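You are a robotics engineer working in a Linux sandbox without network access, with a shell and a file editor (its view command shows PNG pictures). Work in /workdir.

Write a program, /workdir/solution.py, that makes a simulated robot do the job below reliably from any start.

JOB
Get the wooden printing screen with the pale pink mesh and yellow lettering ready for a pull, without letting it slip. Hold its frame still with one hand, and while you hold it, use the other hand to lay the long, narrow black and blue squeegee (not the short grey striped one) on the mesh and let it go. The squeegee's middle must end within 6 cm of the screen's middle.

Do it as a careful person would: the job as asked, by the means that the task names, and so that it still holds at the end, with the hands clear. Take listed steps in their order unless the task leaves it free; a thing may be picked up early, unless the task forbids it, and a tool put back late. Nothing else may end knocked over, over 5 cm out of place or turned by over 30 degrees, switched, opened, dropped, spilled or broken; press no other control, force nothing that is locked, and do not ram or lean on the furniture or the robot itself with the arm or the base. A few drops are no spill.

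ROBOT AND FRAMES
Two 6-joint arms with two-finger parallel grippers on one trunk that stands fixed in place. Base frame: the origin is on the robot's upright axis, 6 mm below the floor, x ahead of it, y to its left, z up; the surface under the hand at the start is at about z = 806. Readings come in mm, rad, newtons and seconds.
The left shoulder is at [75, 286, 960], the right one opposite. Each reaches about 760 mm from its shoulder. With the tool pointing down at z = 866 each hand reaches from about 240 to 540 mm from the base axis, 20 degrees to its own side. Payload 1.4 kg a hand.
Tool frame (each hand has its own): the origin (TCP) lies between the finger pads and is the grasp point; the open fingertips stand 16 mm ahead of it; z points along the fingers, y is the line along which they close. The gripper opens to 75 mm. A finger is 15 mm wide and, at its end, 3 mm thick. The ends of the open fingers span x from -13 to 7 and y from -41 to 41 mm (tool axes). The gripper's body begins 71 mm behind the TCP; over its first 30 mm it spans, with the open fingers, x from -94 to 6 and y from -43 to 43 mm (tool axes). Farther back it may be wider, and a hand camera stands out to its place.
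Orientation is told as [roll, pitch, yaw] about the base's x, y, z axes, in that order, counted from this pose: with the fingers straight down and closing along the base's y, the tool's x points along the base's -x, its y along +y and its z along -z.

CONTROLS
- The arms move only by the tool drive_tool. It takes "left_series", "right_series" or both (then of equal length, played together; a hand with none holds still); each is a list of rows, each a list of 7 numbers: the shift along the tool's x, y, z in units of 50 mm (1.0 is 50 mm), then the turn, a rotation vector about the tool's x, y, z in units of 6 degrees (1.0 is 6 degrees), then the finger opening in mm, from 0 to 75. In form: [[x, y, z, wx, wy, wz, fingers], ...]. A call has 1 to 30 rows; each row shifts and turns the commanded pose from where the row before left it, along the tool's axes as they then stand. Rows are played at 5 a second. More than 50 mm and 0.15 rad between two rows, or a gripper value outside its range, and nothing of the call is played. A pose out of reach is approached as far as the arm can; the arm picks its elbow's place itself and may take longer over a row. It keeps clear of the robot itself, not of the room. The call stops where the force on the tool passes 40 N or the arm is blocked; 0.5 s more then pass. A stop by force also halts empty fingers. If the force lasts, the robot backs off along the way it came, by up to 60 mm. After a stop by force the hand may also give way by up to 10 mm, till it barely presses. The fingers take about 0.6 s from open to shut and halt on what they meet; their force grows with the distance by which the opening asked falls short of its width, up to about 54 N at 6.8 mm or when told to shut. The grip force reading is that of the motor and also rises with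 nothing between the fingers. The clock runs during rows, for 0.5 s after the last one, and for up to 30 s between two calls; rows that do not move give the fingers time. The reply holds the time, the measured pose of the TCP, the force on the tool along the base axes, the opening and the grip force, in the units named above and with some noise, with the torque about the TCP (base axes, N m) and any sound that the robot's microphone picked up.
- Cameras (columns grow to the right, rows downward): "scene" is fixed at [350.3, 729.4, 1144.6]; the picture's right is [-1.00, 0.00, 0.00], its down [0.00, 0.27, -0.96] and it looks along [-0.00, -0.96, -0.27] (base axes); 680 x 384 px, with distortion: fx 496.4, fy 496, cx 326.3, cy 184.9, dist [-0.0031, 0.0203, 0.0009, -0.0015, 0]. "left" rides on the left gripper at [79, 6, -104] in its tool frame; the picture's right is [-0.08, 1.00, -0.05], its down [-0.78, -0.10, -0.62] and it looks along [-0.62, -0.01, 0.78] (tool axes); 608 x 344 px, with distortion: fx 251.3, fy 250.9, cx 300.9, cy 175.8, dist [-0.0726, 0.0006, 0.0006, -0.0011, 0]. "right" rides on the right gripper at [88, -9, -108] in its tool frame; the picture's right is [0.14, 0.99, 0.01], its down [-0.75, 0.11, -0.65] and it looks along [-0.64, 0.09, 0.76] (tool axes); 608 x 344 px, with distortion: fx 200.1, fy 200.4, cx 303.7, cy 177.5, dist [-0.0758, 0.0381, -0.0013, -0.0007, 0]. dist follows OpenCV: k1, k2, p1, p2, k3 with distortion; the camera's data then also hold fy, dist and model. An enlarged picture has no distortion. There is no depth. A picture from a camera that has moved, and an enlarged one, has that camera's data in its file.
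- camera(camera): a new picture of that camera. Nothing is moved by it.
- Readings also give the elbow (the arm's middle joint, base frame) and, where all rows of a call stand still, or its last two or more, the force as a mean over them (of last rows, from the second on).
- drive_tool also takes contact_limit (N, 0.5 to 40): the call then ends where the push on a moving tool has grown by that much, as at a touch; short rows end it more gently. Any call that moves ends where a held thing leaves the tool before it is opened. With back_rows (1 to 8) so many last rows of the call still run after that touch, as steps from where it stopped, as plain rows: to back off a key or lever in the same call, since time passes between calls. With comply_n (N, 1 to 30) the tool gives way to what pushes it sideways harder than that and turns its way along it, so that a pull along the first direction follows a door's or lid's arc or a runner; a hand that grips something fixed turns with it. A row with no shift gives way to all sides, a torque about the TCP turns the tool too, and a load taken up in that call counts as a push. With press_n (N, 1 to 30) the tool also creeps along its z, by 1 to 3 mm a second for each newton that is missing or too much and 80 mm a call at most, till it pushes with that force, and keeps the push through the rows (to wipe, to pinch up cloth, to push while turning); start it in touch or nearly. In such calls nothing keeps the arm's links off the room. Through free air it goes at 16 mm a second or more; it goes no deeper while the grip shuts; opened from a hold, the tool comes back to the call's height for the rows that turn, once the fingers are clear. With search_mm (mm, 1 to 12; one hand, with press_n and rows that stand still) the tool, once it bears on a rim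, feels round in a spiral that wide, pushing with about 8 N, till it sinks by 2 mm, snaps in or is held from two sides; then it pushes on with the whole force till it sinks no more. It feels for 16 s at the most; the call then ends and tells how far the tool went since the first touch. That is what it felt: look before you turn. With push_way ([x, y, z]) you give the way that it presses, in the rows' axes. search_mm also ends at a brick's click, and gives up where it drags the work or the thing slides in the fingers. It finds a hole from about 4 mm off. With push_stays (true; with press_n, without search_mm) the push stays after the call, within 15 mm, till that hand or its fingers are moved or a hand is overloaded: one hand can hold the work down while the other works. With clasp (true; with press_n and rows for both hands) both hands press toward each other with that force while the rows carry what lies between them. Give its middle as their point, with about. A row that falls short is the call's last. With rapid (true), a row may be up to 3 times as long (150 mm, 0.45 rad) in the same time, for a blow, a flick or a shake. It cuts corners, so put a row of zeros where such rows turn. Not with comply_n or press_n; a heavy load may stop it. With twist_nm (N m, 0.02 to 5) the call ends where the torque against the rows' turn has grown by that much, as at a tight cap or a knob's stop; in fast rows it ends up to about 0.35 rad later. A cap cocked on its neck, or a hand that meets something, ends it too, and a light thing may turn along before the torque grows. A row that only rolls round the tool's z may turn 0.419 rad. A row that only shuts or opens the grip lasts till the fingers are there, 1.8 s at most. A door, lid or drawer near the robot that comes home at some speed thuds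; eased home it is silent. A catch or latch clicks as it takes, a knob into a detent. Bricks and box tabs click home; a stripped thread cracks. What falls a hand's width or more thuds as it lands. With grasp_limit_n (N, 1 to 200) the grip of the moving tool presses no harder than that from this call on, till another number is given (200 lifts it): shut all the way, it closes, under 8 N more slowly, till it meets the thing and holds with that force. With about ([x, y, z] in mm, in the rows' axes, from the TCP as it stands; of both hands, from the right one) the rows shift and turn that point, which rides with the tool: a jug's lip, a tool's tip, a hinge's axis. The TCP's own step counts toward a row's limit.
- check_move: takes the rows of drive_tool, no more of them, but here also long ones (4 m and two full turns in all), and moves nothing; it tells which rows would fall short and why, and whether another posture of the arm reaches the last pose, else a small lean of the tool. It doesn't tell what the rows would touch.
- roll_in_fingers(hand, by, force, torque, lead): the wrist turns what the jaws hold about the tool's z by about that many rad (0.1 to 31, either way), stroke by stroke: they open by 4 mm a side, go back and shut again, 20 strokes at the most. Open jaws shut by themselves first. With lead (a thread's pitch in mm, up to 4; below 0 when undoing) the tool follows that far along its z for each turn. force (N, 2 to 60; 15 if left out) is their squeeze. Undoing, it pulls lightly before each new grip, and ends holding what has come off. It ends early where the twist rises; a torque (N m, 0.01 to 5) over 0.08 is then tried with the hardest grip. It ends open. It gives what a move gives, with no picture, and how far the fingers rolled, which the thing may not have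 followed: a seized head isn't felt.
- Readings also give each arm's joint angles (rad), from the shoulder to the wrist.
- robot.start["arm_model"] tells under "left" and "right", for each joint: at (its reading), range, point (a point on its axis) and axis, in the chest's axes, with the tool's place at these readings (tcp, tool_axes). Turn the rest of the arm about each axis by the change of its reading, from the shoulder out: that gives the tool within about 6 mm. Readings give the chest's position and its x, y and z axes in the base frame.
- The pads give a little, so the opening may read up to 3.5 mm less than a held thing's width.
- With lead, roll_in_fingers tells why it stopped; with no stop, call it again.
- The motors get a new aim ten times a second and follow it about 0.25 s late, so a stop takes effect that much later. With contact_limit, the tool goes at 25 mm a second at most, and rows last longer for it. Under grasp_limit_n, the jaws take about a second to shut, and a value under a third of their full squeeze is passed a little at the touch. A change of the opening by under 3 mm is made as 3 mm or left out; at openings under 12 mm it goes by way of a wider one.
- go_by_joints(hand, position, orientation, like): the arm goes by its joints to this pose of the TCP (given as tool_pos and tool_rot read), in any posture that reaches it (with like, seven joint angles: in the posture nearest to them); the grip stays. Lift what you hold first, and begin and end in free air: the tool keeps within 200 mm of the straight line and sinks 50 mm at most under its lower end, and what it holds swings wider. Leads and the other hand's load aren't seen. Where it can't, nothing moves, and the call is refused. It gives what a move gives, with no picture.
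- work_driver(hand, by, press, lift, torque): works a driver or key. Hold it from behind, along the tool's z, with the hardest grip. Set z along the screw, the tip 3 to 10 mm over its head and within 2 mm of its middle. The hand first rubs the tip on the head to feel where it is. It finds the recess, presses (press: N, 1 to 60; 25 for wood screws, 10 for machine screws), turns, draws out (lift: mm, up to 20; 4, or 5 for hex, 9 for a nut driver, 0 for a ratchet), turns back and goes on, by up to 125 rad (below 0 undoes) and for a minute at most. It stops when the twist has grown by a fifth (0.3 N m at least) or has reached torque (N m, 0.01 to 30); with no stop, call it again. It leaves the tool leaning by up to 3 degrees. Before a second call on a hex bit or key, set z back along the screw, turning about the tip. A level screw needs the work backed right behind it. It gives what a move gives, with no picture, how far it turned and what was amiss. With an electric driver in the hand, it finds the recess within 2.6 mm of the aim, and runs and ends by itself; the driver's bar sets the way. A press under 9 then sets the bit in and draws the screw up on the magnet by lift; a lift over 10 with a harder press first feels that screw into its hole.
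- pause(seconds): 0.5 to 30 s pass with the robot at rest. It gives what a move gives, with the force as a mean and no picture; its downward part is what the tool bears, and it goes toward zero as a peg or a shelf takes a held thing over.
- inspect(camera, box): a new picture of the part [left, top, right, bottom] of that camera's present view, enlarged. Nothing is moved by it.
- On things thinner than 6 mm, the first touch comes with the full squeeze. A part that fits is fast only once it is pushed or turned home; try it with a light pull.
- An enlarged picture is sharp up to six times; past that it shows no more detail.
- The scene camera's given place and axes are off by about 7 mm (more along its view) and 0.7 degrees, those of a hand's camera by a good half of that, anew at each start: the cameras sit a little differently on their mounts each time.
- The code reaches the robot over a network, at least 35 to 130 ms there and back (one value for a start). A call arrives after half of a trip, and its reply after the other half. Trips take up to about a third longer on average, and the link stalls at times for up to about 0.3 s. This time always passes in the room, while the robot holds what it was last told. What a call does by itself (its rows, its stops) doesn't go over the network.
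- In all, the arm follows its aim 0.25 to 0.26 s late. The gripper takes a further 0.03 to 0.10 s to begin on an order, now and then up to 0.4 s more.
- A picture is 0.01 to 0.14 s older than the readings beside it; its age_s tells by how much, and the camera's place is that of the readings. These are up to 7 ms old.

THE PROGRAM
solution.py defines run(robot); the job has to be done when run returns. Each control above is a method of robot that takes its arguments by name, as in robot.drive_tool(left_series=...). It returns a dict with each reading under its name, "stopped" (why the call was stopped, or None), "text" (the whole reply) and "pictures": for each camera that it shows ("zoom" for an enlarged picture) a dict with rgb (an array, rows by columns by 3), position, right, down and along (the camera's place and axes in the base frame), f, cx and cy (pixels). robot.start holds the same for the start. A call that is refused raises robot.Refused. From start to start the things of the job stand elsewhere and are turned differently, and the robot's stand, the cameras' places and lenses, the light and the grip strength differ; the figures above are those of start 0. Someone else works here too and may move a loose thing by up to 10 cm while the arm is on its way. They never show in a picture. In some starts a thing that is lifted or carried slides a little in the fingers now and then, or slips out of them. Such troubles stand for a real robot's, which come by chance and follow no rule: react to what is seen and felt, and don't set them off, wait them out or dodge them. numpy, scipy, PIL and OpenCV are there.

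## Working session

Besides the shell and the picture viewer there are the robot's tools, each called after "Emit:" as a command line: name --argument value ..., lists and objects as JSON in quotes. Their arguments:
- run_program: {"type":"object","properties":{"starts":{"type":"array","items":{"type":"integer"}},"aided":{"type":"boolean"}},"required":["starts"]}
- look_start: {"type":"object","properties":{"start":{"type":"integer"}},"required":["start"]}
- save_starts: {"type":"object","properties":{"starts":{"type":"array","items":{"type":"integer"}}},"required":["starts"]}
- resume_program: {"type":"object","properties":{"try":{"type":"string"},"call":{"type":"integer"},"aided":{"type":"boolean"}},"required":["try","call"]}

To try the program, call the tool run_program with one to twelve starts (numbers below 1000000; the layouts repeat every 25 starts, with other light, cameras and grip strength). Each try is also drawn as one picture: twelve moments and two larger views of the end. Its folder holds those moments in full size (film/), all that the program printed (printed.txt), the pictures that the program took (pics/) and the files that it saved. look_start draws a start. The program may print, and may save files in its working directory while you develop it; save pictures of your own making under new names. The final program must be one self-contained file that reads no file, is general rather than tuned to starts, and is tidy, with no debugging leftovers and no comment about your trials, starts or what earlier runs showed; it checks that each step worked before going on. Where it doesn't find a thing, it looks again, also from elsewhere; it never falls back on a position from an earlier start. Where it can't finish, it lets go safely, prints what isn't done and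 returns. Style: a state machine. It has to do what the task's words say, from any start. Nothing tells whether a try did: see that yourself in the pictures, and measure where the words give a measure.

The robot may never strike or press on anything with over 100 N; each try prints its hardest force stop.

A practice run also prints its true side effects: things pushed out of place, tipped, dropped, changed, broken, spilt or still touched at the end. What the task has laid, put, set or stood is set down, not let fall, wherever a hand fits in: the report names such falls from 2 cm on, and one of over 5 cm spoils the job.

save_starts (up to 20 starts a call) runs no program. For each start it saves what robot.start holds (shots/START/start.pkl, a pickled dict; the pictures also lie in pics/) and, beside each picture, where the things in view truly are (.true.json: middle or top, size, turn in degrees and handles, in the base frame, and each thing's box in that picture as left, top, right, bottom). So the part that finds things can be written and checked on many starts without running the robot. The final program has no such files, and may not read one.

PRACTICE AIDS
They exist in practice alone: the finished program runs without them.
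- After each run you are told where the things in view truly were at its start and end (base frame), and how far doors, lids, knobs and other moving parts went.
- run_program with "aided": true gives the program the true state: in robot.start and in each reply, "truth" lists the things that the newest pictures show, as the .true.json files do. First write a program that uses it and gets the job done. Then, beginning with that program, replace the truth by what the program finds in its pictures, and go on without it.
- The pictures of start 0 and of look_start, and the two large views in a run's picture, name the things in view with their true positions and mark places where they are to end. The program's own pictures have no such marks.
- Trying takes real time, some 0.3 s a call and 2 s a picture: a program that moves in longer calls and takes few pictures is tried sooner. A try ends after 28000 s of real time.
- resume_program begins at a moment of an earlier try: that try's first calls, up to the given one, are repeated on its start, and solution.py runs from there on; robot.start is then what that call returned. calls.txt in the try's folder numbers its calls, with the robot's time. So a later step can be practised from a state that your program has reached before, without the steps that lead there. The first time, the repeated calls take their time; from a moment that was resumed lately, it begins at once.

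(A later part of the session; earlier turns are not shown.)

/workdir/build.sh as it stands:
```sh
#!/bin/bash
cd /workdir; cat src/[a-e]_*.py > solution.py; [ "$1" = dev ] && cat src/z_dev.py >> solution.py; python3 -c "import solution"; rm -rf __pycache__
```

```bash
cd /workdir && ./build.sh && wc -l solution.py && awk 'length>120{print FILENAME": "FNR}' solution.py; grep -nE "truth|open\(|pickle|print\(|start [0-9]|layout|trial" solution.py; sed -n 28,440p solution.py
```

```text
1118 solution.py
340:        trials = changes[best, None] + random.normal(size=(kept, 24, 6)) * step * (np.arange(24) > 0)[:, None]
341:        trials[..., 5] = wrap(trials[..., 5])
342:        trials = np.clip(trials, -1.2 * spread, 1.2 * spread)
343:        scores = merit(trials.reshape(-1, 6)).reshape(kept, -1)
344:        changes, merits = trials[np.arange(kept), scores.argmax(1)], scores.max(1)
829:        print(f"Not done: laying the squeegee in the middle of the held screen, because {self.trouble}."
1078:                print(f"The squeegee's middle is {length(place_of(spot)[:2]):.0f} mm from the screen's.")
SQUEEGEE_HEIGHT = 21.5
OPEN = 75.0


# ---------------------------------------------------------------- geometry

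def shift(offset):
    offset = np.asarray(offset, float)
    pose = np.tile(np.eye(4), offset.shape[:-1] + (1, 1))
    pose[..., :3, 3] = offset
    return pose


def turn(rotation_vector):
    vector = np.asarray(rotation_vector, float)
    pose = shift(np.zeros_like(vector))
    pose[..., :3, :3] = Rotation.from_rotvec(vector).as_matrix()
    return pose


def xyz(x=0.0, y=0.0, z=0.0):
    return np.stack(np.broadcast_arrays(x, y, z), -1).astype(float)


def turn_about(point, rotation_vector):
    return shift(point) @ turn(rotation_vector) @ shift(-np.asarray(point))


def place_of(pose):
    return pose[..., :3, 3]


def rotation_of(pose):
    return Rotation.from_matrix(pose[..., :3, :3]).as_rotvec()


def heading_of(pose):
    return np.arctan2(pose[..., 1, 0] - pose[..., 0, 1], pose[..., 0, 0] + pose[..., 1, 1])


def tilt_of(pose):
    return np.arccos(np.clip(pose[..., 2, 2], -1, 1))


def lying(place, heading):
    return shift(place) @ turn(xyz(z=heading))


def raised(pose, height):
    return shift(xyz(z=height)) @ pose


def inverse(pose):
    return np.linalg.inv(pose)


def carry(pose, points):
    """The points (n x 3), given in the pose's axes, in the axes that the pose is given in."""
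    return np.asarray(points) @ np.swapaxes(pose[..., :3, :3], -1, -2) + pose[..., None, :3, 3]


def length(vector):
    return np.linalg.norm(vector, axis=-1)


def unit(vector):
    return vector / np.maximum(length(vector), 1e-9)[..., None]


def dot(a, b):
    return np.sum(a * b, -1)


def wrap(angle, period=2 * np.pi):
    return (angle + period / 2) % period - period / 2


# ---------------------------------------------------------------- what the things look like

YELLOW, BLUE, DARK, LIGHT = range(4)  # colour measures; each is higher inside an edge than outside it
Edge = namedtuple("Edge", "middle half face other_face measure crease")
Probe = namedtuple("Probe", "inside beside beside_too measure")
Shape = namedtuple("Shape", "edges probes solids")


def columns(rows):
    return type(rows[0])(*map(np.array, zip(*rows)))


def edge_pieces(a, b, piece, *traits):
    count = int(round(length(b - a) / piece))
    return [Edge(a + (b - a) * (i + 0.5) / count, (b - a) * 0.4 / count, *traits) for i in range(count)]


def wall_edges(first, second, measure, piece, hollow=False, creases=False):
    """The edges, cut in pieces, of walls that join two outlines (anticlockwise, seen from the second one)."""
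    faces = unit(np.cross(np.roll(first, -1, 0) - first, second - first)) * (-1 if hollow else 1)
    lid = unit(np.cross(first[1] - first[0], first[2] - first[1]))
    edges = []
    for i, face in enumerate(np.roll(faces, 1, 0)):
        edges += edge_pieces(first[i - 1], first[i], piece, -lid, face, measure, False)
        edges += edge_pieces(second[i - 1], second[i], piece, lid, face, measure, creases)
        if not hollow:
            edges += edge_pieces(first[i], second[i], piece, face, faces[i], measure, False)
    return edges


def sides(corners):
    """Each side of an anticlockwise outline on the table: its start, its end and its outward normal."""
    starts = xyz(*corners.T)
    ends = np.roll(starts, -1, 0)
    return starts, ends, unit(np.cross(ends - starts, UP))


def depth_within(corners, points):
    """How far inside an outline on the table each point is; below 0 outside it."""
    starts, _, outward = sides(corners)
    return (dot(starts, outward) - points @ outward.T).min(-1)


def screen_shape():
    """A frame of yellow wood, lighter on top than at its sides, round a pink mesh with ink and a yellow print."""
    top = UP * BAR_HEIGHT
    edges = wall_edges(xyz(*FRAME_OUTER.T, 1), xyz(*FRAME_OUTER.T) + top, YELLOW, 22, creases=True)
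    edges += wall_edges(xyz(*BARE_MESH.T, MESH_HEIGHT), xyz(*FRAME_INNER.T) + top, YELLOW, 22,
                        hollow=True, creases=True)
    probes = []
    for corners, sign in ((FRAME_OUTER, 1), (FRAME_INNER, -1)):
        for start, end, out in zip(*sides(corners)):
            away = sign * out
            for share in np.linspace(0.12, 0.88, int(length(end - start) / 60) + 1):
                foot = start + share * (end - start)
                clear = foot + away * (10 if sign > 0 else 8 - depth_within(BARE_MESH, foot))
                probes += [Probe(foot + top - 10 * away, clear + top, clear, YELLOW),
                           Probe(foot + top - 10 * away, foot + 0.6 * top, foot + 0.3 * top, LIGHT)]
    probes += [Probe((148, y, 3), (122, y, 1), (122, y, 1), YELLOW) for y in (-60, 0, 60)]
    for block in PRINT_BLOCKS:
        for start, end, out in zip(*sides(block)):
            start, end = start + UP * MESH_HEIGHT, end + UP * MESH_HEIGHT
            edges += edge_pieces(start, end, 15, -UP, UP + out / 100, YELLOW, False)
            probes.append(Probe(*((start + end) / 2 + way * out for way in (-9, 8, 8)), YELLOW))
    bars = np.stack([*sides(FRAME_OUTER)[:2], *sides(FRAME_INNER)[:2]], 1)
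    bars = np.sort(bars, 1)
    solids = np.stack([bars[:, 1], bars[:, 2] + top], 1)
    return Shape(columns(edges), columns(probes), solids)


def squeegee_shape():
    """A black handle along the -y side and a thinner blue blade along the +y side."""
    (end, side), top, joint, low, high = SQUEEGEE_HALF, SQUEEGEE_HEIGHT, -0.5, 7.0, 15.0
    handle = [(-side, 3), (3 - side, 0), (joint - 3, 0), (joint, 5),
              (joint, top - 5), (joint - 3, top), (3 - side, top), (-side, top - 3)]
    blade = [(joint, low), (side, low), (side, high), (joint, high)]
    edges = []
    for outline, measure in ((handle, DARK), (blade, BLUE)):
        edges += wall_edges(xyz(-end, *np.transpose(outline)), xyz(end, *np.transpose(outline)), measure, 13)
    probes = []
    for x in np.linspace(15 - end, end - 15, 9):
        probes += [Probe((x, 17, high), (x, side + 10, 0), (x, side + 10, high), BLUE),
                   Probe((x, 14, high), (x, -14, top), (x, -14, top), BLUE),
                   Probe((x, -16, top), (x, -side - 11, 0), (x, -side - 11, top), DARK)]
    for sign, (y, z, measure) in product((1, -1), ((10, high, BLUE), (20, high, BLUE), (-14, top, DARK))):
        beyond = sign * (end + 13)
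        probes.append(Probe((sign * (end - 11), y, z), (beyond, y, 0), (beyond, y, z), measure))
    solids = [[(-end, 1 - side, 1), (end, joint - 1, top - 1)], [(-end, joint - 3, low), (end, side, high)]]
    return Shape(columns(edges), columns(probes), np.array(solids))


# A finger's outline as its hand's camera sees it, drawn on the plane of the fingers' backs:
# at each z, how far it stands out beyond the pad, and what share of the opening it leaves free.
FINGER_BACK = 5.5
FINGER_Z = np.array([-54.0, -26.0, -16.0, -7.0, 2.0, 16.0])
FINGER_THICKNESS = np.array([26.0, 14.0, 9.2, 7.3, 5.6, 3.0])
FINGER_GAP = np.array([0.65, 0.73, 0.78, 0.833, 0.895, 1.0])


def fingertips_shape():
    """The dark outline of the open fingers' ends, in tool axes."""
    outer = xyz(FINGER_BACK, OPEN / 2 + FINGER_THICKNESS[2:], FINGER_Z[2:])
    inner = xyz([FINGER_BACK, -3.5, -10, -22], OPEN / 2, [16, 14.8, 12.5, 3])
    edges = []
    for mirror in (xyz(1, 1, 1), xyz(1, -1, 1)):
        for line, out in ((outer, xyz(y=0.01)), (inner, xyz(y=-0.01)), ([outer[-1], inner[0]], xyz(z=0.01))):
            for a, b in zip(line, line[1:]):
                edges += edge_pieces(a * mirror, b * mirror, 4, xyz(1) + out * mirror, xyz(-1), DARK, False)
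    return Shape(columns(edges), None, np.empty((0, 2, 3)))


SCREEN, SQUEEGEE, FINGERTIPS = screen_shape(), squeegee_shape(), fingertips_shape()


# ---------------------------------------------------------------- finding them in a picture

def colour_gains(rgb):
    """Gains that take a camera's colour cast out; the room and the table are mostly grey."""
    pixels = cv2.blur(rgb, (5, 5)).reshape(-1, 3).astype(float)
    pixels = pixels[(pixels.mean(1) >= np.median(pixels)) & (pixels.max(1) < 250)] + 1
    if len(pixels) < 100:
        return np.ones(3)
    cast = np.median(pixels / pixels.mean(1, keepdims=True), 0)
    return cast.max() / cast


def camera_pose(picture):
    pose = shift(picture["position"])
    axes = np.transpose([picture["right"], picture["down"], picture["along"]])
    pose[:3, :3] = Rotation.from_matrix(axes).as_matrix()
    return pose


class View:
    """A picture as colour measures (1 is a clear contrast, NaN is hidden), with its camera's pose."""

    def __init__(self, picture, gains, pose, pivot):
        self.pose, self.pivot = pose, pivot  # an error in the camera's axes turns it about the pivot
        self.focal = np.array([picture["f"], picture.get("fy", picture["f"])], np.float32)
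        self.centre = np.array([picture["cx"], picture["cy"]], np.float32)
        self.lens = [float(k) for k in picture.get("dist", np.zeros(5))]
        rgb = np.minimum(picture["rgb"] * gains, 255).astype(np.float32)
        self.rgb = rgb / max(float(np.percentile(rgb.mean(2), 90)), 1.0)
        red, green, blue = np.moveaxis(self.rgb, 2, 0)
        light = self.rgb.mean(2)
        self.measures = np.dstack([((red + green) / 2 - blue) / 0.09, np.maximum(blue - red, 0) / 0.09,
                                   -np.minimum(light, 0.7) / 0.2, light / 0.15])
        self.rays, self.widest = self._rays()

    def _bulge(self, squared):
        k1, k2, _, _, k3 = self.lens
        return 1 + squared * (k1 + squared * (k2 + squared * k3))

    def _rays(self):
        """Each pixel's line of sight in the base frame, and the widest slope that the lens shows."""
        slopes = np.linspace(0, 5, 500)
        bent = np.maximum.accumulate(slopes * self._bulge(slopes ** 2))
        last = np.argmax(bent) + 1
        rows, cols = np.indices(self.rgb.shape[:2])
        flat = (np.dstack([cols, rows]) - self.centre) / self.focal
        slope = np.interp(length(flat), bent[:last], slopes[:last])
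        rays = unit(np.dstack([unit(flat) * slope[..., None], np.ones_like(slope)]))
        return (rays @ self.pose[:3, :3].T).astype(np.float32), float(slope.max())

    def hide_balls(self, centres, radii):
        for offset, radius in zip(centres - place_of(self.pose), radii):
            if length(offset) > radius:
                self.measures[self.rays @ offset.astype(np.float32) > np.sqrt(offset @ offset - radius ** 2)] = np.nan

    def hide_own_hand(self, tool, opening, margin=5.0):
        eye, rays = place_of(inverse(tool) @ self.pose), self.rays @ tool[:3, :3]
        hit = eye + rays * ((FINGER_BACK - eye[0]) / np.minimum(rays[..., :1], -1e-6))
        y, z = np.abs(hit[..., 1]), hit[..., 2]
        within = y < opening / 2 + np.interp(z, FINGER_Z, FINGER_THICKNESS) + margin
        finger = (y > opening / 2 * np.interp(z, FINGER_Z, FINGER_GAP) - margin) & (z < FINGER_Z[-1] + margin)
        self.measures[within & (finger | (z < FINGER_Z[0]))] = np.nan

    def in_axes_of(self, pose):
        view = copy(self)
        view.pose = inverse(pose) @ self.pose
        return view

    def project(self, points):
        """Pixels of points in the base frame; those out of the lens's sight land far off the picture."""
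        local = (points - place_of(self.pose).astype(points.dtype)) @ self.pose[:3, :3].astype(points.dtype)
        depth = np.maximum(local[..., 2], 1.0)
        x, y = local[..., 0] / depth, local[..., 1] / depth
        squared = x * x + y * y
        bulge, (p1, p2) = self._bulge(squared), self.lens[2:4]
        pixels = np.stack([x * bulge + 2 * p1 * x * y + p2 * (squared + 2 * x * x),
                           y * bulge + 2 * p2 * x * y + p1 * (squared + 2 * y * y)], -1) * self.focal + self.centre
        pixels[squared > self.widest ** 2] = -1000
        return pixels


def sample(image, pixels):
    """The image's values at a 2-D array of pixels; NaN off the picture."""
    return cv2.remap(image, pixels.astype(np.float32), None, cv2.INTER_LINEAR, borderValue=(np.nan,) * 4)


# Support is the share of the edges in sight that were found, count their number.
Sighting = namedtuple("Sighting", "pose support count merit")


def spread_of(flat, height, tilt, heading):
    """How far a pose may be off a guess: along x, y and z, then about them."""
    return np.array([flat, flat, height, tilt, tilt, heading])


def varied(pose, change, pivot):
    """The pose turned about its own z, shifted, then tilted about the pivot."""
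    return (turn_about(pivot, change[..., 3:] * (1, 1, 0)) @ shift(change[..., :3])
            @ pose @ turn(change[..., 3:] * UP))


def search(shape, view, guess, spread, pivot, keep):
    """The few distinct changes of the guess that best put the shape's colours where the picture has them."""
    random = np.random.default_rng(0)
    image = cv2.GaussianBlur(view.measures, (5, 5), 1.2)
    probes = shape.probes
    points = np.concatenate(probes[:3]).astype(np.float32)
    measure = np.tile(probes.measure, 3)

    def merit(changes):
        pixels = view.project(carry(varied(guess, changes, pivot).astype(np.float32), points))
        inside, beside, beside_too = np.split(sample(image, pixels)[:, np.arange(len(points)), measure], 3, 1)
        contrast = np.tanh(np.maximum(inside - np.minimum(beside, beside_too), -0.3))
        return np.nan_to_num(contrast, nan=0.25).mean(1)

    count = int(np.clip(5 * spread[0] * spread[1] * spread[5] / np.pi, 4000, 160000))
    changes = random.uniform(-1, 1, (count, 6)) * spread
    merits = np.concatenate([merit(part) for part in np.array_split(changes, count // 4000)])
    step = np.minimum(spread / 2, spread_of(14, 5, 2 * DEG + spread[4] / 8, 6 * DEG))
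    for kept in (300, 200, 150, 100, 70, 50, 40, 40):
        best = np.argsort(-merits)[:kept]
        trials = changes[best, None] + random.normal(size=(kept, 24, 6)) * step * (np.arange(24) > 0)[:, None]
        trials[..., 5] = wrap(trials[..., 5])
        trials = np.clip(trials, -1.2 * spread, 1.2 * spread)
        scores = merit(trials.reshape(-1, 6)).reshape(kept, -1)
        changes, merits = trials[np.arange(kept), scores.argmax(1)], scores.max(1)
        step = step * 0.8
    distinct = []
    for change in changes[np.argsort(-merits)]:
        spots = carry(varied(guess, change, pivot), probes.inside)
        if all(length(spots - other).max() > 12 for _, other in distinct):
            distinct.append((change, spots))
    return [change for change, _ in distinct[:keep]]


def behind(solids, points, eye):
    """Which points are hidden from the eye by boxes, all in the boxes' axes."""
    sight = eye - points + 1e-9
    hidden = np.zeros(len(points), bool)
    for low, high in solids:
        cuts = np.sort([(low + 0.7 - points) / sight, (high - 0.7 - points) / sight], 0)
        hidden |= np.maximum(cuts[0].max(1), 0) < cuts[1].min(1)
    return hidden


def trace_edges(shape, view, pose, reach):
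    """Look across each edge piece in sight, about reach mm each way, for its step of colour.

    Gives the pieces' middles, the pixels where the steps are, the ways across, and the steps' clearness (0 to 1).
    """
    edges, eye = shape.edges, place_of(inverse(pose) @ view.pose)
    sight = eye - edges.middle
    front, other_front = dot(edges.face, sight) > 0, dot(edges.other_face, sight) > 0
    crease = front & other_front & edges.crease
    end_on = length(np.cross(unit(edges.half), unit(sight))) < 0.15
    chosen = ((front != other_front) | crease) & ~end_on & ~behind(shape.solids, edges.middle, eye)
    outward = np.where(crease[:, None], -edges.face, edges.face + edges.other_face)[chosen]
    measure = np.where(crease, LIGHT, edges.measure)[chosen]
    middle, count = edges.middle[chosen], int(chosen.sum())
    spots = middle[:, None] + edges.half[chosen, None] * np.linspace(-1, 1, 7)[:, None]
    pixels = view.project(carry(pose, spots.reshape(-1, 3))).reshape(count, 7, 2)
    across = unit(pixels[:, -1] - pixels[:, 0])[:, ::-1] * (1, -1)
    across *= np.sign(dot(across, view.project(carry(pose, middle + outward)) - pixels[:, 3]))[:, None]

    offsets = np.arange(-24, 24.1, 0.5)
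    lines = pixels[:, :, None] + across[:, None, None] * offsets[:, None]
    values = sample(view.measures, lines.reshape(count, -1, 2))[np.arange(count), :, measure]
    steps = -8 * gaussian_filter1d(values.reshape(count, 7, -1).mean(1), 2.0, order=1, truncate=3)
    window = np.clip(reach * view.focal[0] / length(sight[chosen]), 2, 14)[:, None]
    seen = np.isfinite(steps[:, len(offsets) // 2])
    steps = np.nan_to_num(steps)
    before, after = np.roll(steps, 1, 1), np.roll(steps, -1, 1)
    peaks = np.where((steps >= before) & (steps > after) & (np.abs(offsets) < 1.6 * window), np.maximum(steps, 0), 0)
    best = np.arange(count), np.argmax(np.minimum(peaks, 2) * np.exp(-0.5 * (offsets / window) ** 2), 1)
    between = (after[best] - before[best]) / np.maximum(2 * steps[best] - before[best] - after[best], 1e-6)
    found = pixels[:, 3] + across * (offsets[best[1]] + np.clip(between, -1, 1) / 4)[:, None]
    clearness = np.clip((peaks[best] - 0.15) / 0.45, 0, 1)
    return middle[seen], found[seen], across[seen], clearness[seen]


def fit(shape, view, guess, spread, pivot, change):
    """Refine a change of the guess till the shape's edges lie on the picture's."""
    stiffness = np.diag((2 / spread) ** 2)
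    nudges = np.array([0.1] * 3 + [1e-3] * 3)
    for reach, slack in zip((10, 10, 8, 6, 5, 4, 3, 3, 2, 2), (8, 6, 4, 3, 2.5, 2, 1.5, 1.2, 1, 1)):
        poses = varied(guess, change + np.vstack([np.zeros(6), np.diag(nudges)]), pivot)
        middle, found, across, clearness = trace_edges(shape, view, poses[0], reach)
        if clearness.sum() < 6 or abs(change[2]) > 1.6 * spread[2]:
            return Sighting(poses[0], 0.0, 0.0, -np.inf)
        misses = dot(found - view.project(carry(poses, middle)), across)
        slopes = (misses[0] - misses[1:]) / nudges[:, None]
        weights = clearness / (1 + (misses[0] / slack) ** 2) / slack ** 2 * (np.ptp(misses, axis=0) < 20)
        change = change + np.linalg.solve((slopes * weights) @ slopes.T + stiffness,
                                          (slopes * weights) @ misses[0] - stiffness @ change)
    count = float(clearness @ np.exp(-(misses[0] / 2.5) ** 2))
    support, doubt = count / len(middle), np.sum((change[3:5] / (7 * DEG)) ** 2)  # small tilts are the likelier
    return Sighting(varied(guess, change, pivot), support, count, count * (support - 0.3) - doubt)


def locate(shape, view, guess, spread, pivot):
    """The best sighting of the shape within the spread of the guess."""
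    near = np.minimum(spread, spread_of(16, 12, 3 * DEG, 4 * DEG))
    changes = [np.zeros(6)] + search(shape, view, guess, spread, pivot, 6) + search(shape, view, guess, near, pivot, 3)
    sightings = [fit(shape, view, guess, spread, pivot, change) for change in changes]
    return max(sightings, key=lambda sighting: sighting.merit)


def has_pale_mesh(view, screen):
    """Whether what lies within this frame is pale, which tells the screen from one with a deep colour."""
    x, y = np.meshgrid(np.linspace(-130, 110, 13), np.linspace(-70, 70, 8))
    pixels = view.project(carry(screen, xyz(x, y, 1).reshape(-1, 3)))[None]
    colours = sample(view.rgb, pixels)[np.isfinite(sample(view.measures, pixels)[..., 0])]
    pale = (colours.min(1) > 0.68 * colours.max(1)) & (colours.mean(1) > 0.35)
    return len(colours) > 10 and pale.mean() > 0.6


# ---------------------------------------------------------------- what the arms can reach

PINCH = np.array([-3.0, 0.0, 6.0])  # where the fingertips bear on a low thing, in tool axes
TIP_CORNERS = np.array(list(product((6.0, -9.0), (OPEN / 2, -OPEN / 2), (16.0,))))
LOOK_HEIGHT, HOVER_HEIGHT, CARRY_HEIGHT = 110.0, 42.0, 50.0  # over the pose of a grip or of laying down
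TRUNK_FRONT, TRUNK_TOP = 158.0, 865.0  # x and z of the beam that bears the arms
```

Emit:
run_program --starts '[1000,1101,1202,1303,1404,1505,1606,1707,1808,1909,2010,2111]'

```text
start 1000: the program ran to its end; ended at 112 s after 52 calls; force stops 0; side effects: none; picture: runs/025_start1000/film.png
truly, at the start (base frame, mm): peach printing screen middle [377.0, -131.0, 818.0], turned -96.0 degrees; long squeegee middle [450.0, 100.0, 817.0], turned 145.0 degrees; inky rag middle [570.0, -422.0, 812.0], its own corners [[597.0, -403.0, 806.0], [660.0, -471.0, 806.0], [604.0, -471.0, 807.0], [529.0, -335.0, 807.0]], 55% lying open
truly, at the end (base frame, mm): peach printing screen middle [376.0, -131.0, 818.0], turned -96.0 degrees; long squeegee middle [368.0, -121.0, 819.0], turned 165.0 degrees; inky rag middle [570.0, -422.0, 812.0], its own corners [[597.0, -403.0, 806.0], [660.0, -471.0, 806.0], [604.0, -471.0, 807.0], [529.0, -335.0, 807.0]], 55% lying open; ink spatula middle [758.0, -428.0, 908.0], turned 12.0 degrees; ink tub middle [780.0, -442.0, 856.0], turned -97.0 degrees; inky plastic bag middle [780.0, -442.0, 839.0]; blank transfer sheet middle [855.0, -272.0, 806.0], its own corners [[723.0, -160.0, 806.0], [700.0, -349.0, 806.0], [988.0, -383.0, 806.0], [1011.0, -194.0, 806.0]], 100% lying open; clear tape scrap middle [860.0, -106.0, 807.0], its own corners [[804.0, -83.0, 806.0], [802.0, -122.0, 806.0], [916.0, -129.0, 807.0], [919.0, -89.0, 808.0]], 100% lying open; grey squeegee middle [904.0, -274.0, 817.0], turned -97.0 degrees; sponge middle [697.0, 222.0, 816.0]; sponge middle [716.0, 211.0, 836.0]
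The squeegee's middle is 15 mm from the screen's.
Done: the squeegee lies in the middle of the mesh and both hands are clear.

start 1101: the program ran to its end; ended at 126 s after 66 calls; force stops 0; side effects: none; picture: runs/025_start1101/film.png
truly, at the start (base frame, mm): peach printing screen middle [470.0, -135.0, 818.0], turned 84.0 degrees; long squeegee middle [452.0, 146.0, 817.0], turned 47.0 degrees
truly, at the end (base frame, mm): peach printing screen middle [470.0, -134.0, 818.0], turned 84.0 degrees; long squeegee middle [461.0, -118.0, 819.0], turned -24.0 degrees; inky rag middle [734.0, -352.0, 812.0], its own corners [[758.0, -330.0, 806.0], [830.0, -387.0, 806.0], [775.0, -395.0, 807.0], [680.0, -273.0, 808.0]], 55% lying open; ink spatula middle [921.0, -330.0, 908.0], turned 21.0 degrees; transfer offcut middle [742.0, -606.0, 806.0], its own corners [[654.0, -567.0, 806.0], [646.0, -622.0, 806.0], [830.0, -646.0, 806.0], [837.0, -590.0, 806.0]], 100% lying open
The squeegee's middle is 24 mm from the screen's.
Done: the squeegee lies in the middle of the mesh and both hands are clear.

start 1202: the program ran to its end; ended at 122 s after 62 calls; force stops 0; side effects: none; picture: runs/025_start1202/film.png
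truly, at the start (base frame, mm): peach printing screen middle [384.0, -58.0, 807.0], turned 40.0 degrees; long squeegee middle [334.0, 354.0, 805.0], turned -81.0 degrees; inky rag middle [614.0, -426.0, 801.0], its own corners [[639.0, -404.0, 795.0], [708.0, -465.0, 795.0], [653.0, -471.0, 796.0], [563.0, -345.0, 796.0]], 55% lying open; sponge middle [669.0, 228.0, 804.0]; sponge middle [688.0, 220.0, 825.0]
truly, at the end (base frame, mm): peach printing screen middle [384.0, -58.0, 807.0], turned 40.0 degrees; long squeegee middle [377.0, -52.0, 808.0], turned -32.0 degrees; inky rag middle [614.0, -426.0, 801.0], its own corners [[639.0, -404.0, 795.0], [708.0, -465.0, 795.0], [653.0, -471.0, 796.0], [563.0, -345.0, 796.0]], 55% lying open; sponge middle [669.0, 228.0, 804.0]; ink spatula middle [801.0, -411.0, 896.0], turned 18.0 degrees; sponge middle [688.0, 220.0, 825.0]; ink tub middle [825.0, -423.0, 845.0], turned -90.0 degrees; inky plastic bag middle [824.0, -423.0, 828.0]
The squeegee's middle is 16 mm from the screen's.
Done: the squeegee lies in the middle of the mesh and both hands are clear.

start 1303: the program ran to its end; ended at 107 s after 52 calls; force stops 0; side effects: none; picture: runs/025_start1303/film.png
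truly, at the start (base frame, mm): peach printing screen middle [490.0, -189.0, 811.0], turned 116.0 degrees; long squeegee middle [511.0, 193.0, 810.0], turned 92.0 degrees
truly, at the end (base frame, mm): peach printing screen middle [489.0, -188.0, 811.0], turned 116.0 degrees; long squeegee middle [480.0, -180.0, 812.0], turned 179.0 degrees; inky rag middle [734.0, -422.0, 806.0], its own corners [[760.0, -401.0, 799.0], [828.0, -463.0, 799.0], [772.0, -468.0, 800.0], [686.0, -340.0, 800.0]], 55% lying open
The squeegee's middle is 9 mm from the screen's.
Done: the squeegee lies in the middle of the mesh and both hands are clear.

start 1404: the program ran to its end; ended at 121 s after 60 calls; force stops 0; side effects: none; picture: runs/025_start1404/film.png
truly, at the start (base frame, mm): peach printing screen middle [397.0, -155.0, 810.0], turned 78.0 degrees; long squeegee middle [438.0, 156.0, 809.0], turned 27.0 degrees
truly, at the end (base frame, mm): peach printing screen middle [397.0, -155.0, 810.0], turned 78.0 degrees; long squeegee middle [386.0, -137.0, 811.0], turned -20.0 degrees; inky rag middle [609.0, -430.0, 805.0], its own corners [[635.0, -411.0, 798.0], [699.0, -478.0, 799.0], [643.0, -479.0, 800.0], [566.0, -345.0, 800.0]], 55% lying open; ink tub middle [819.0, -447.0, 848.0], turned -96.0 degrees; inky plastic bag middle [818.0, -447.0, 831.0]; sponge middle [723.0, 216.0, 808.0]; transfer offcut middle [583.0, -683.0, 798.0], its own corners [[501.0, -632.0, 798.0], [487.0, -687.0, 798.0], [665.0, -734.0, 798.0], [680.0, -680.0, 798.0]], 100% lying open; sponge middle [742.0, 205.0, 828.0]
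The squeegee's middle is 25 mm from the screen's.
Done: the squeegee lies in the middle of the mesh and both hands are clear.

start 1505: the program ran to its end; ended at 126 s after 64 calls; force stops 0; side effects: none; picture: runs/025_start1505/film.png
truly, at the start (base frame, mm): peach printing screen middle [379.0, -159.0, 822.0], turned -102.0 degrees; long squeegee middle [384.0, 147.0, 820.0], turned 33.0 degrees; sponge middle [725.0, 197.0, 819.0]
truly, at the end (base frame, mm): peach printing screen middle [378.0, -159.0, 822.0], turned -103.0 degrees; long squeegee middle [371.0, -147.0, 823.0], turned -12.0 degrees; inky rag middle [621.0, -451.0, 816.0], its own corners [[648.0, -432.0, 810.0], [712.0, -497.0, 810.0], [657.0, -499.0, 811.0], [577.0, -366.0, 811.0]], 55% lying open; ink spatula middle [809.0, -451.0, 911.0], turned 14.0 degrees; ink tub middle [832.0, -464.0, 860.0], turned -95.0 degrees; inky plastic bag middle [831.0, -464.0, 843.0]; blank transfer sheet middle [901.0, -291.0, 809.0], its own corners [[764.0, -184.0, 810.0], [748.0, -373.0, 809.0], [1037.0, -398.0, 809.0], [1053.0, -208.0, 809.0]], 100% lying open; clear tape scrap middle [900.0, -125.0, 810.0], its own corners [[843.0, -104.0, 809.0], [842.0, -144.0, 809.0], [957.0, -146.0, 811.0], [958.0, -106.0, 811.0]], 100% lying open; grey squeegee middle [950.0, -292.0, 820.0], turned -95.0 degrees; sponge middle [725.0, 197.0, 819.0]; sponge middle [745.0, 187.0, 839.0]
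The squeegee's middle is 14 mm from the screen's.
Done: the squeegee lies in the middle of the mesh and both hands are clear.

start 1606: the program ran to its end; ended at 111 s after 57 calls; force stops 0; side effects: none; picture: runs/025_start1606/film.png
truly, at the start (base frame, mm): peach printing screen middle [436.0, -203.0, 819.0], turned -16.0 degrees; long squeegee middle [488.0, 202.0, 818.0], turned -54.0 degrees; inky rag middle [707.0, -374.0, 814.0], its own corners [[734.0, -355.0, 807.0], [798.0, -422.0, 807.0], [742.0, -422.0, 808.0], [665.0, -288.0, 809.0]], 55% lying open
truly, at the end (base frame, mm): peach printing screen middle [436.0, -203.0, 819.0], turned -16.0 degrees; long squeegee middle [421.0, -182.0, 820.0], turned -78.0 degrees; inky rag middle [707.0, -374.0, 814.0], its own corners [[734.0, -355.0, 807.0], [798.0, -422.0, 807.0], [742.0, -422.0, 808.0], [665.0, -288.0, 809.0]], 55% lying open
The squeegee's middle is 28 mm from the screen's.
Done: the squeegee lies in the middle of the mesh and both hands are clear.

start 1707: the program ran to its end; ended at 110 s after 53 calls; force stops 0; side effects: none; picture: runs/025_start1707/film.png
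truly, at the start (base frame, mm): peach printing screen middle [409.0, -38.0, 806.0], turned 93.0 degrees; long squeegee middle [369.0, 337.0, 805.0], turned -77.0 degrees; inky rag middle [645.0, -334.0, 801.0], its own corners [[669.0, -313.0, 794.0], [739.0, -372.0, 794.0], [684.0, -379.0, 795.0], [594.0, -253.0, 796.0]], 55% lying open; transfer offcut middle [643.0, -588.0, 794.0], its own corners [[557.0, -545.0, 794.0], [548.0, -601.0, 794.0], [730.0, -630.0, 794.0], [739.0, -575.0, 794.0]], 100% lying open
truly, at the end (base frame, mm): peach printing screen middle [409.0, -39.0, 806.0], turned 93.0 degrees; long squeegee middle [416.0, -27.0, 807.0], turned 3.0 degrees; inky rag middle [645.0, -334.0, 801.0], its own corners [[669.0, -313.0, 794.0], [739.0, -372.0, 794.0], [684.0, -379.0, 795.0], [594.0, -253.0, 796.0]], 55% lying open; sponge middle [696.0, 320.0, 804.0]; sponge middle [716.0, 312.0, 824.0]
The squeegee's middle is 5 mm from the screen's.
Done: the squeegee lies in the middle of the mesh and both hands are clear.

start 1808: the program ran to its end; ended at 112 s after 57 calls; force stops 0; side effects: none; picture: runs/025_start1808/film.png
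truly, at the start (base frame, mm): peach printing screen middle [478.0, -150.0, 805.0], turned 72.0 degrees; long squeegee middle [505.0, 125.0, 804.0], turned -160.0 degrees
truly, at the end (base frame, mm): peach printing screen middle [478.0, -150.0, 805.0], turned 72.0 degrees; long squeegee middle [473.0, -123.0, 806.0], turned 145.0 degrees; inky rag middle [715.0, -425.0, 800.0], its own corners [[742.0, -406.0, 793.0], [806.0, -472.0, 794.0], [750.0, -473.0, 795.0], [672.0, -340.0, 795.0]], 55% lying open
The squeegee's middle is 23 mm from the screen's.
Done: the squeegee lies in the middle of the mesh and both hands are clear.

start 1909: the program ran to its end; ended at 129 s after 62 calls; force stops 0; side effects: none; picture: runs/025_start1909/film.png
truly, at the start (base frame, mm): peach printing screen middle [316.0, -80.0, 812.0], turned -172.0 degrees; long squeegee middle [332.0, 422.0, 811.0], turned -174.0 degrees; sponge middle [638.0, 321.0, 810.0]; sponge middle [658.0, 315.0, 830.0]
truly, at the end (base frame, mm): peach printing screen middle [316.0, -78.0, 812.0], turned -173.0 degrees; long squeegee middle [312.0, -77.0, 813.0], turned 116.0 degrees; sponge middle [638.0, 321.0, 810.0]; sponge middle [658.0, 315.0, 830.0]; inky rag middle [636.0, -335.0, 806.0], its own corners [[659.0, -311.0, 800.0], [733.0, -366.0, 800.0], [678.0, -376.0, 801.0], [579.0, -258.0, 801.0]], 55% lying open
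The squeegee's middle is 2 mm from the screen's.
Done: the squeegee lies in the middle of the mesh and both hands are clear.

start 2010: the program ran to its end; ended at 113 s after 60 calls; force stops 0; side effects: none; picture: runs/025_start2010/film.png
truly, at the start (base frame, mm): peach printing screen middle [441.0, -160.0, 819.0], turned 4.0 degrees; long squeegee middle [471.0, 199.0, 818.0], turned 43.0 degrees
truly, at the end (base frame, mm): peach printing screen middle [441.0, -160.0, 819.0], turned 4.0 degrees; long squeegee middle [431.0, -150.0, 820.0], turned -59.0 degrees; inky rag middle [766.0, -413.0, 813.0], its own corners [[790.0, -389.0, 807.0], [863.0, -444.0, 807.0], [808.0, -454.0, 808.0], [710.0, -335.0, 809.0]], 55% lying open
The squeegee's middle is 17 mm from the screen's.
Done: the squeegee lies in the middle of the mesh and both hands are clear.

start 2111: the program ran to its end; ended at 101 s after 51 calls; force stops 0; side effects: none; picture: runs/025_start2111/film.png
truly, at the start (base frame, mm): peach printing screen middle [540.0, -122.0, 804.0], turned -63.0 degrees; long squeegee middle [489.0, 103.0, 802.0], turned -178.0 degrees
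truly, at the end (base frame, mm): peach printing screen middle [540.0, -122.0, 804.0], turned -63.0 degrees; long squeegee middle [537.0, -109.0, 804.0], turned 179.0 degrees; inky rag middle [804.0, -378.0, 798.0], its own corners [[827.0, -354.0, 792.0], [902.0, -407.0, 792.0], [847.0, -418.0, 793.0], [746.0, -302.0, 793.0]], 55% lying open
The squeegee's middle is 12 mm from the screen's.
Done: the squeegee lies in the middle of the mesh and both hands are clear.
```

Emit:
run_program --starts '[2212,2313,2414,2515,2616,2717,2818,2919,3020,3121,3222,3323]'

```text
start 2212: the program ran to its end; ended at 102 s after 54 calls; force stops 0; side effects: none; picture: runs/026_start2212/film.png
truly, at the start (base frame, mm): peach printing screen middle [408.0, -148.0, 810.0], turned 5.0 degrees; long squeegee middle [481.0, 189.0, 809.0], turned -175.0 degrees
truly, at the end (base frame, mm): peach printing screen middle [408.0, -149.0, 810.0], turned 5.0 degrees; long squeegee middle [407.0, -150.0, 811.0], turned 114.0 degrees; inky rag middle [675.0, -353.0, 804.0], its own corners [[700.0, -333.0, 798.0], [767.0, -397.0, 798.0], [711.0, -400.0, 799.0], [628.0, -270.0, 800.0]], 55% lying open; transfer offcut middle [659.0, -607.0, 798.0], its own corners [[575.0, -560.0, 798.0], [563.0, -614.0, 798.0], [744.0, -654.0, 798.0], [756.0, -599.0, 798.0]], 100% lying open
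The squeegee's middle is 1 mm from the screen's.
Done: the squeegee lies in the middle of the mesh and both hands are clear.

start 2313: the program ran to its end; ended at 101 s after 50 calls; force stops 0; side effects: none; picture: runs/026_start2313/film.png
truly, at the start (base frame, mm): peach printing screen middle [386.0, -166.0, 821.0], turned -99.0 degrees; long squeegee middle [375.0, 48.0, 819.0], turned -16.0 degrees; inky rag middle [594.0, -439.0, 815.0], its own corners [[619.0, -418.0, 809.0], [688.0, -479.0, 809.0], [632.0, -484.0, 810.0], [545.0, -357.0, 810.0]], 55% lying open
truly, at the end (base frame, mm): peach printing screen middle [385.0, -166.0, 821.0], turned -99.0 degrees; long squeegee middle [377.0, -155.0, 822.0], turned -18.0 degrees; inky rag middle [594.0, -439.0, 815.0], its own corners [[619.0, -418.0, 809.0], [688.0, -479.0, 809.0], [632.0, -484.0, 810.0], [545.0, -357.0, 810.0]], 55% lying open; ink spatula middle [781.0, -428.0, 910.0], turned 17.0 degrees; ink tub middle [805.0, -440.0, 859.0], turned -92.0 degrees; inky plastic bag middle [804.0, -440.0, 842.0]; blank transfer sheet middle [864.0, -263.0, 809.0], its own corners [[721.0, -164.0, 809.0], [716.0, -354.0, 809.0], [1006.0, -362.0, 808.0], [1011.0, -172.0, 809.0]], 100% lying open; clear tape scrap middle [853.0, -97.0, 809.0], its own corners [[795.0, -80.0, 808.0], [796.0, -119.0, 808.0], [911.0, -115.0, 810.0], [910.0, -75.0, 810.0]], 100% lying open; sponge middle [660.0, 214.0, 818.0]; grey squeegee middle [913.0, -261.0, 820.0], turned -92.0 degrees; sponge middle [680.0, 205.0, 839.0]; steel ruler middle [722.0, 314.0, 809.0], turned -175.0 degrees
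The squeegee's middle is 15 mm from the screen's.
Done: the squeegee lies in the middle of the mesh and both hands are clear.

start 2414: the program ran to its end; ended at 99 s after 51 calls; force stops 0; side effects: none; picture: runs/026_start2414/film.png
truly, at the start (base frame, mm): peach printing screen middle [407.0, -129.0, 806.0], turned -101.0 degrees; long squeegee middle [365.0, 122.0, 804.0], turned 177.0 degrees; sponge middle [678.0, 297.0, 803.0]
truly, at the end (base frame, mm): peach printing screen middle [407.0, -129.0, 806.0], turned -101.0 degrees; long squeegee middle [400.0, -117.0, 807.0], turned 161.0 degrees; inky rag middle [686.0, -359.0, 800.0], its own corners [[708.0, -335.0, 794.0], [783.0, -389.0, 794.0], [728.0, -400.0, 795.0], [628.0, -283.0, 795.0]], 55% lying open; sponge middle [678.0, 297.0, 803.0]; sponge middle [698.0, 291.0, 823.0]; ink spatula middle [871.0, -327.0, 895.0], turned 24.0 degrees
The squeegee's middle is 15 mm from the screen's.
Done: the squeegee lies in the middle of the mesh and both hands are clear.

start 2515: the program ran to its end; ended at 106 s after 54 calls; force stops 0; side effects: none; picture: runs/026_start2515/film.png
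truly, at the start (base frame, mm): peach printing screen middle [431.0, -271.0, 816.0], turned -173.0 degrees; long squeegee middle [486.0, 194.0, 815.0], turned 64.0 degrees
truly, at the end (base frame, mm): peach printing screen middle [430.0, -270.0, 816.0], turned -173.0 degrees; long squeegee middle [389.0, -254.0, 817.0], turned -74.0 degrees; inky rag middle [740.0, -443.0, 811.0], its own corners [[764.0, -421.0, 804.0], [836.0, -478.0, 805.0], [781.0, -486.0, 806.0], [687.0, -363.0, 806.0]], 55% lying open; transfer offcut middle [747.0, -697.0, 804.0], its own corners [[659.0, -657.0, 804.0], [651.0, -712.0, 804.0], [835.0, -737.0, 804.0], [842.0, -681.0, 804.0]], 100% lying open; ink spatula middle [927.0, -422.0, 906.0], turned 20.0 degrees
The squeegee's middle is 40 mm from the screen's.
Done: the squeegee lies in the middle of the mesh and both hands are clear.

start 2616: the program ran to its end; ended at 123 s after 65 calls; force stops 0; side effects: none; picture: runs/026_start2616/film.png
truly, at the start (base frame, mm): peach printing screen middle [530.0, -191.0, 811.0], turned -118.0 degrees; long squeegee middle [528.0, 223.0, 810.0], turned -108.0 degrees
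truly, at the end (base frame, mm): peach printing screen middle [531.0, -191.0, 811.0], turned -118.0 degrees; long squeegee middle [525.0, -169.0, 812.0], turned 135.0 degrees; inky rag middle [771.0, -450.0, 805.0], its own corners [[797.0, -429.0, 799.0], [864.0, -492.0, 799.0], [809.0, -496.0, 800.0], [723.0, -367.0, 801.0]], 55% lying open
The squeegee's middle is 21 mm from the screen's.
Done: the squeegee lies in the middle of the mesh and both hands are clear.

start 2717: the program ran to its end; ended at 109 s after 57 calls; force stops 0; side effects: none; picture: runs/026_start2717/film.png
truly, at the start (base frame, mm): peach printing screen middle [500.0, -225.0, 816.0], turned -172.0 degrees; long squeegee middle [477.0, 239.0, 814.0], turned -2.0 degrees
truly, at the end (base frame, mm): peach printing screen middle [500.0, -225.0, 816.0], turned -172.0 degrees; long squeegee middle [481.0, -205.0, 816.0], turned -64.0 degrees; inky rag middle [776.0, -448.0, 810.0], its own corners [[800.0, -426.0, 804.0], [871.0, -486.0, 804.0], [815.0, -492.0, 805.0], [724.0, -367.0, 805.0]], 55% lying open
The squeegee's middle is 22 mm from the screen's.
Done: the squeegee lies in the middle of the mesh and both hands are clear.

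start 2818: the program ran to its end; ended at 109 s after 56 calls; force stops 0; side effects: none; picture: runs/026_start2818/film.png
truly, at the start (base frame, mm): peach printing screen middle [467.0, -146.0, 815.0], turned 86.0 degrees; long squeegee middle [410.0, 140.0, 813.0], turned 26.0 degrees
truly, at the end (base frame, mm): peach printing screen middle [467.0, -147.0, 815.0], turned 86.0 degrees; long squeegee middle [463.0, -133.0, 816.0], turned -22.0 degrees; inky rag middle [740.0, -459.0, 809.0], its own corners [[763.0, -435.0, 803.0], [838.0, -488.0, 803.0], [783.0, -499.0, 804.0], [681.0, -383.0, 804.0]], 55% lying open; sponge middle [728.0, 197.0, 812.0]
The squeegee's middle is 10 mm from the screen's.
Done: the squeegee lies in the middle of the mesh and both hands are clear.

start 2919: the program ran to its end; ended at 119 s after 63 calls; force stops 0; side effects: none; picture: runs/026_start2919/film.png
truly, at the start (base frame, mm): peach printing screen middle [556.0, -143.0, 813.0], turned 92.0 degrees; long squeegee middle [416.0, 120.0, 811.0], turned -83.0 degrees
truly, at the end (base frame, mm): peach printing screen middle [555.0, -143.0, 813.0], turned 92.0 degrees; long squeegee middle [547.0, -146.0, 814.0], turned -25.0 degrees; inky rag middle [789.0, -502.0, 807.0], its own corners [[813.0, -480.0, 801.0], [886.0, -536.0, 801.0], [830.0, -545.0, 802.0], [735.0, -424.0, 802.0]], 55% lying open; cotton test cloth middle [501.0, 574.0, 801.0], its own corners [[360.0, 686.0, 801.0], [368.0, 465.0, 801.0], [628.0, 473.0, 803.0], [619.0, 693.0, 805.0]], 100% lying open
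The squeegee's middle is 15 mm from the screen's.
Done: the squeegee lies in the middle of the mesh and both hands are clear.

start 3020: the program ran to its end; ended at 101 s after 51 calls; force stops 0; side effects: none; picture: runs/026_start3020/film.png
truly, at the start (base frame, mm): peach printing screen middle [493.0, -165.0, 814.0], turned -75.0 degrees; long squeegee middle [497.0, 180.0, 812.0], turned 147.0 degrees
truly, at the end (base frame, mm): peach printing screen middle [493.0, -165.0, 814.0], turned -75.0 degrees; long squeegee middle [483.0, -157.0, 814.0], turned 168.0 degrees; inky rag middle [762.0, -349.0, 808.0], its own corners [[785.0, -326.0, 802.0], [858.0, -382.0, 802.0], [803.0, -391.0, 803.0], [706.0, -271.0, 803.0]], 55% lying open; ink spatula middle [947.0, -322.0, 903.0], turned 22.0 degrees; transfer offcut middle [776.0, -603.0, 802.0], its own corners [[687.0, -566.0, 801.0], [681.0, -621.0, 801.0], [865.0, -640.0, 801.0], [871.0, -584.0, 802.0]], 100% lying open
The squeegee's middle is 12 mm from the screen's.
Done: the squeegee lies in the middle of the mesh and both hands are clear.

start 3121: the program ran to its end; ended at 109 s after 59 calls; force stops 0; side effects: none; picture: runs/026_start3121/film.png
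truly, at the start (base frame, mm): peach printing screen middle [534.0, -143.0, 820.0], turned -155.0 degrees; long squeegee middle [444.0, 190.0, 818.0], turned 26.0 degrees; inky rag middle [648.0, -471.0, 814.0], its own corners [[674.0, -452.0, 808.0], [738.0, -517.0, 808.0], [682.0, -519.0, 809.0], [604.0, -386.0, 809.0]], 55% lying open
truly, at the end (base frame, mm): peach printing screen middle [533.0, -142.0, 820.0], turned -155.0 degrees; long squeegee middle [520.0, -134.0, 821.0], turned -47.0 degrees; inky rag middle [648.0, -471.0, 814.0], its own corners [[674.0, -452.0, 808.0], [738.0, -517.0, 808.0], [682.0, -519.0, 809.0], [604.0, -386.0, 809.0]], 55% lying open; ink spatula middle [835.0, -472.0, 909.0], turned 14.0 degrees; ink tub middle [858.0, -485.0, 858.0], turned -95.0 degrees; inky plastic bag middle [857.0, -485.0, 841.0]; blank transfer sheet middle [928.0, -313.0, 808.0], its own corners [[792.0, -205.0, 808.0], [775.0, -394.0, 808.0], [1064.0, -420.0, 808.0], [1081.0, -231.0, 808.0]], 100% lying open; transfer offcut middle [624.0, -724.0, 808.0], its own corners [[541.0, -674.0, 808.0], [528.0, -728.0, 808.0], [707.0, -774.0, 808.0], [721.0, -719.0, 808.0]], 100% lying open; wrapper scrap middle [821.0, -621.0, 809.0], its own corners [[799.0, -602.0, 810.0], [798.0, -638.0, 809.0], [844.0, -639.0, 808.0], [845.0, -603.0, 808.0]], 100% lying open; grey squeegee middle [977.0, -314.0, 819.0], turned -95.0 degrees; clear tape scrap middle [928.0, -147.0, 809.0], its own corners [[872.0, -125.0, 808.0], [870.0, -165.0, 808.0], [985.0, -168.0, 809.0], [986.0, -128.0, 810.0]], 100% lying open
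The squeegee's middle is 12 mm from the screen's.
Done: the squeegee lies in the middle of the mesh and both hands are clear.

start 3222: the program ran to its end; ended at 103 s after 52 calls; force stops 0; side effects: none; picture: runs/026_start3222/film.png
truly, at the start (base frame, mm): peach printing screen middle [543.0, -155.0, 806.0], turned -62.0 degrees; long squeegee middle [553.0, 193.0, 804.0], turned -41.0 degrees
truly, at the end (base frame, mm): peach printing screen middle [543.0, -155.0, 806.0], turned -62.0 degrees; long squeegee middle [519.0, -157.0, 807.0], turned 2.0 degrees; inky rag middle [790.0, -444.0, 800.0], its own corners [[815.0, -422.0, 794.0], [885.0, -482.0, 794.0], [829.0, -488.0, 795.0], [740.0, -362.0, 795.0]], 55% lying open
The squeegee's middle is 34 mm from the screen's.
Done: the squeegee lies in the middle of the mesh and both hands are clear.

start 3323: the program ran to its end; ended at 102 s after 53 calls; force stops 0; side effects: none; picture: runs/026_start3323/film.png
truly, at the start (base frame, mm): peach printing screen middle [459.0, -183.0, 812.0], turned -172.0 degrees; long squeegee middle [434.0, 196.0, 810.0], turned 95.0 degrees
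truly, at the end (base frame, mm): peach printing screen middle [459.0, -183.0, 812.0], turned -172.0 degrees; long squeegee middle [449.0, -172.0, 813.0], turned 116.0 degrees; inky rag middle [777.0, -436.0, 806.0], its own corners [[800.0, -413.0, 800.0], [875.0, -467.0, 800.0], [820.0, -477.0, 801.0], [720.0, -360.0, 801.0]], 55% lying open
The squeegee's middle is 13 mm from the screen's.
Done: the squeegee lies in the middle of the mesh and both hands are clear.
```

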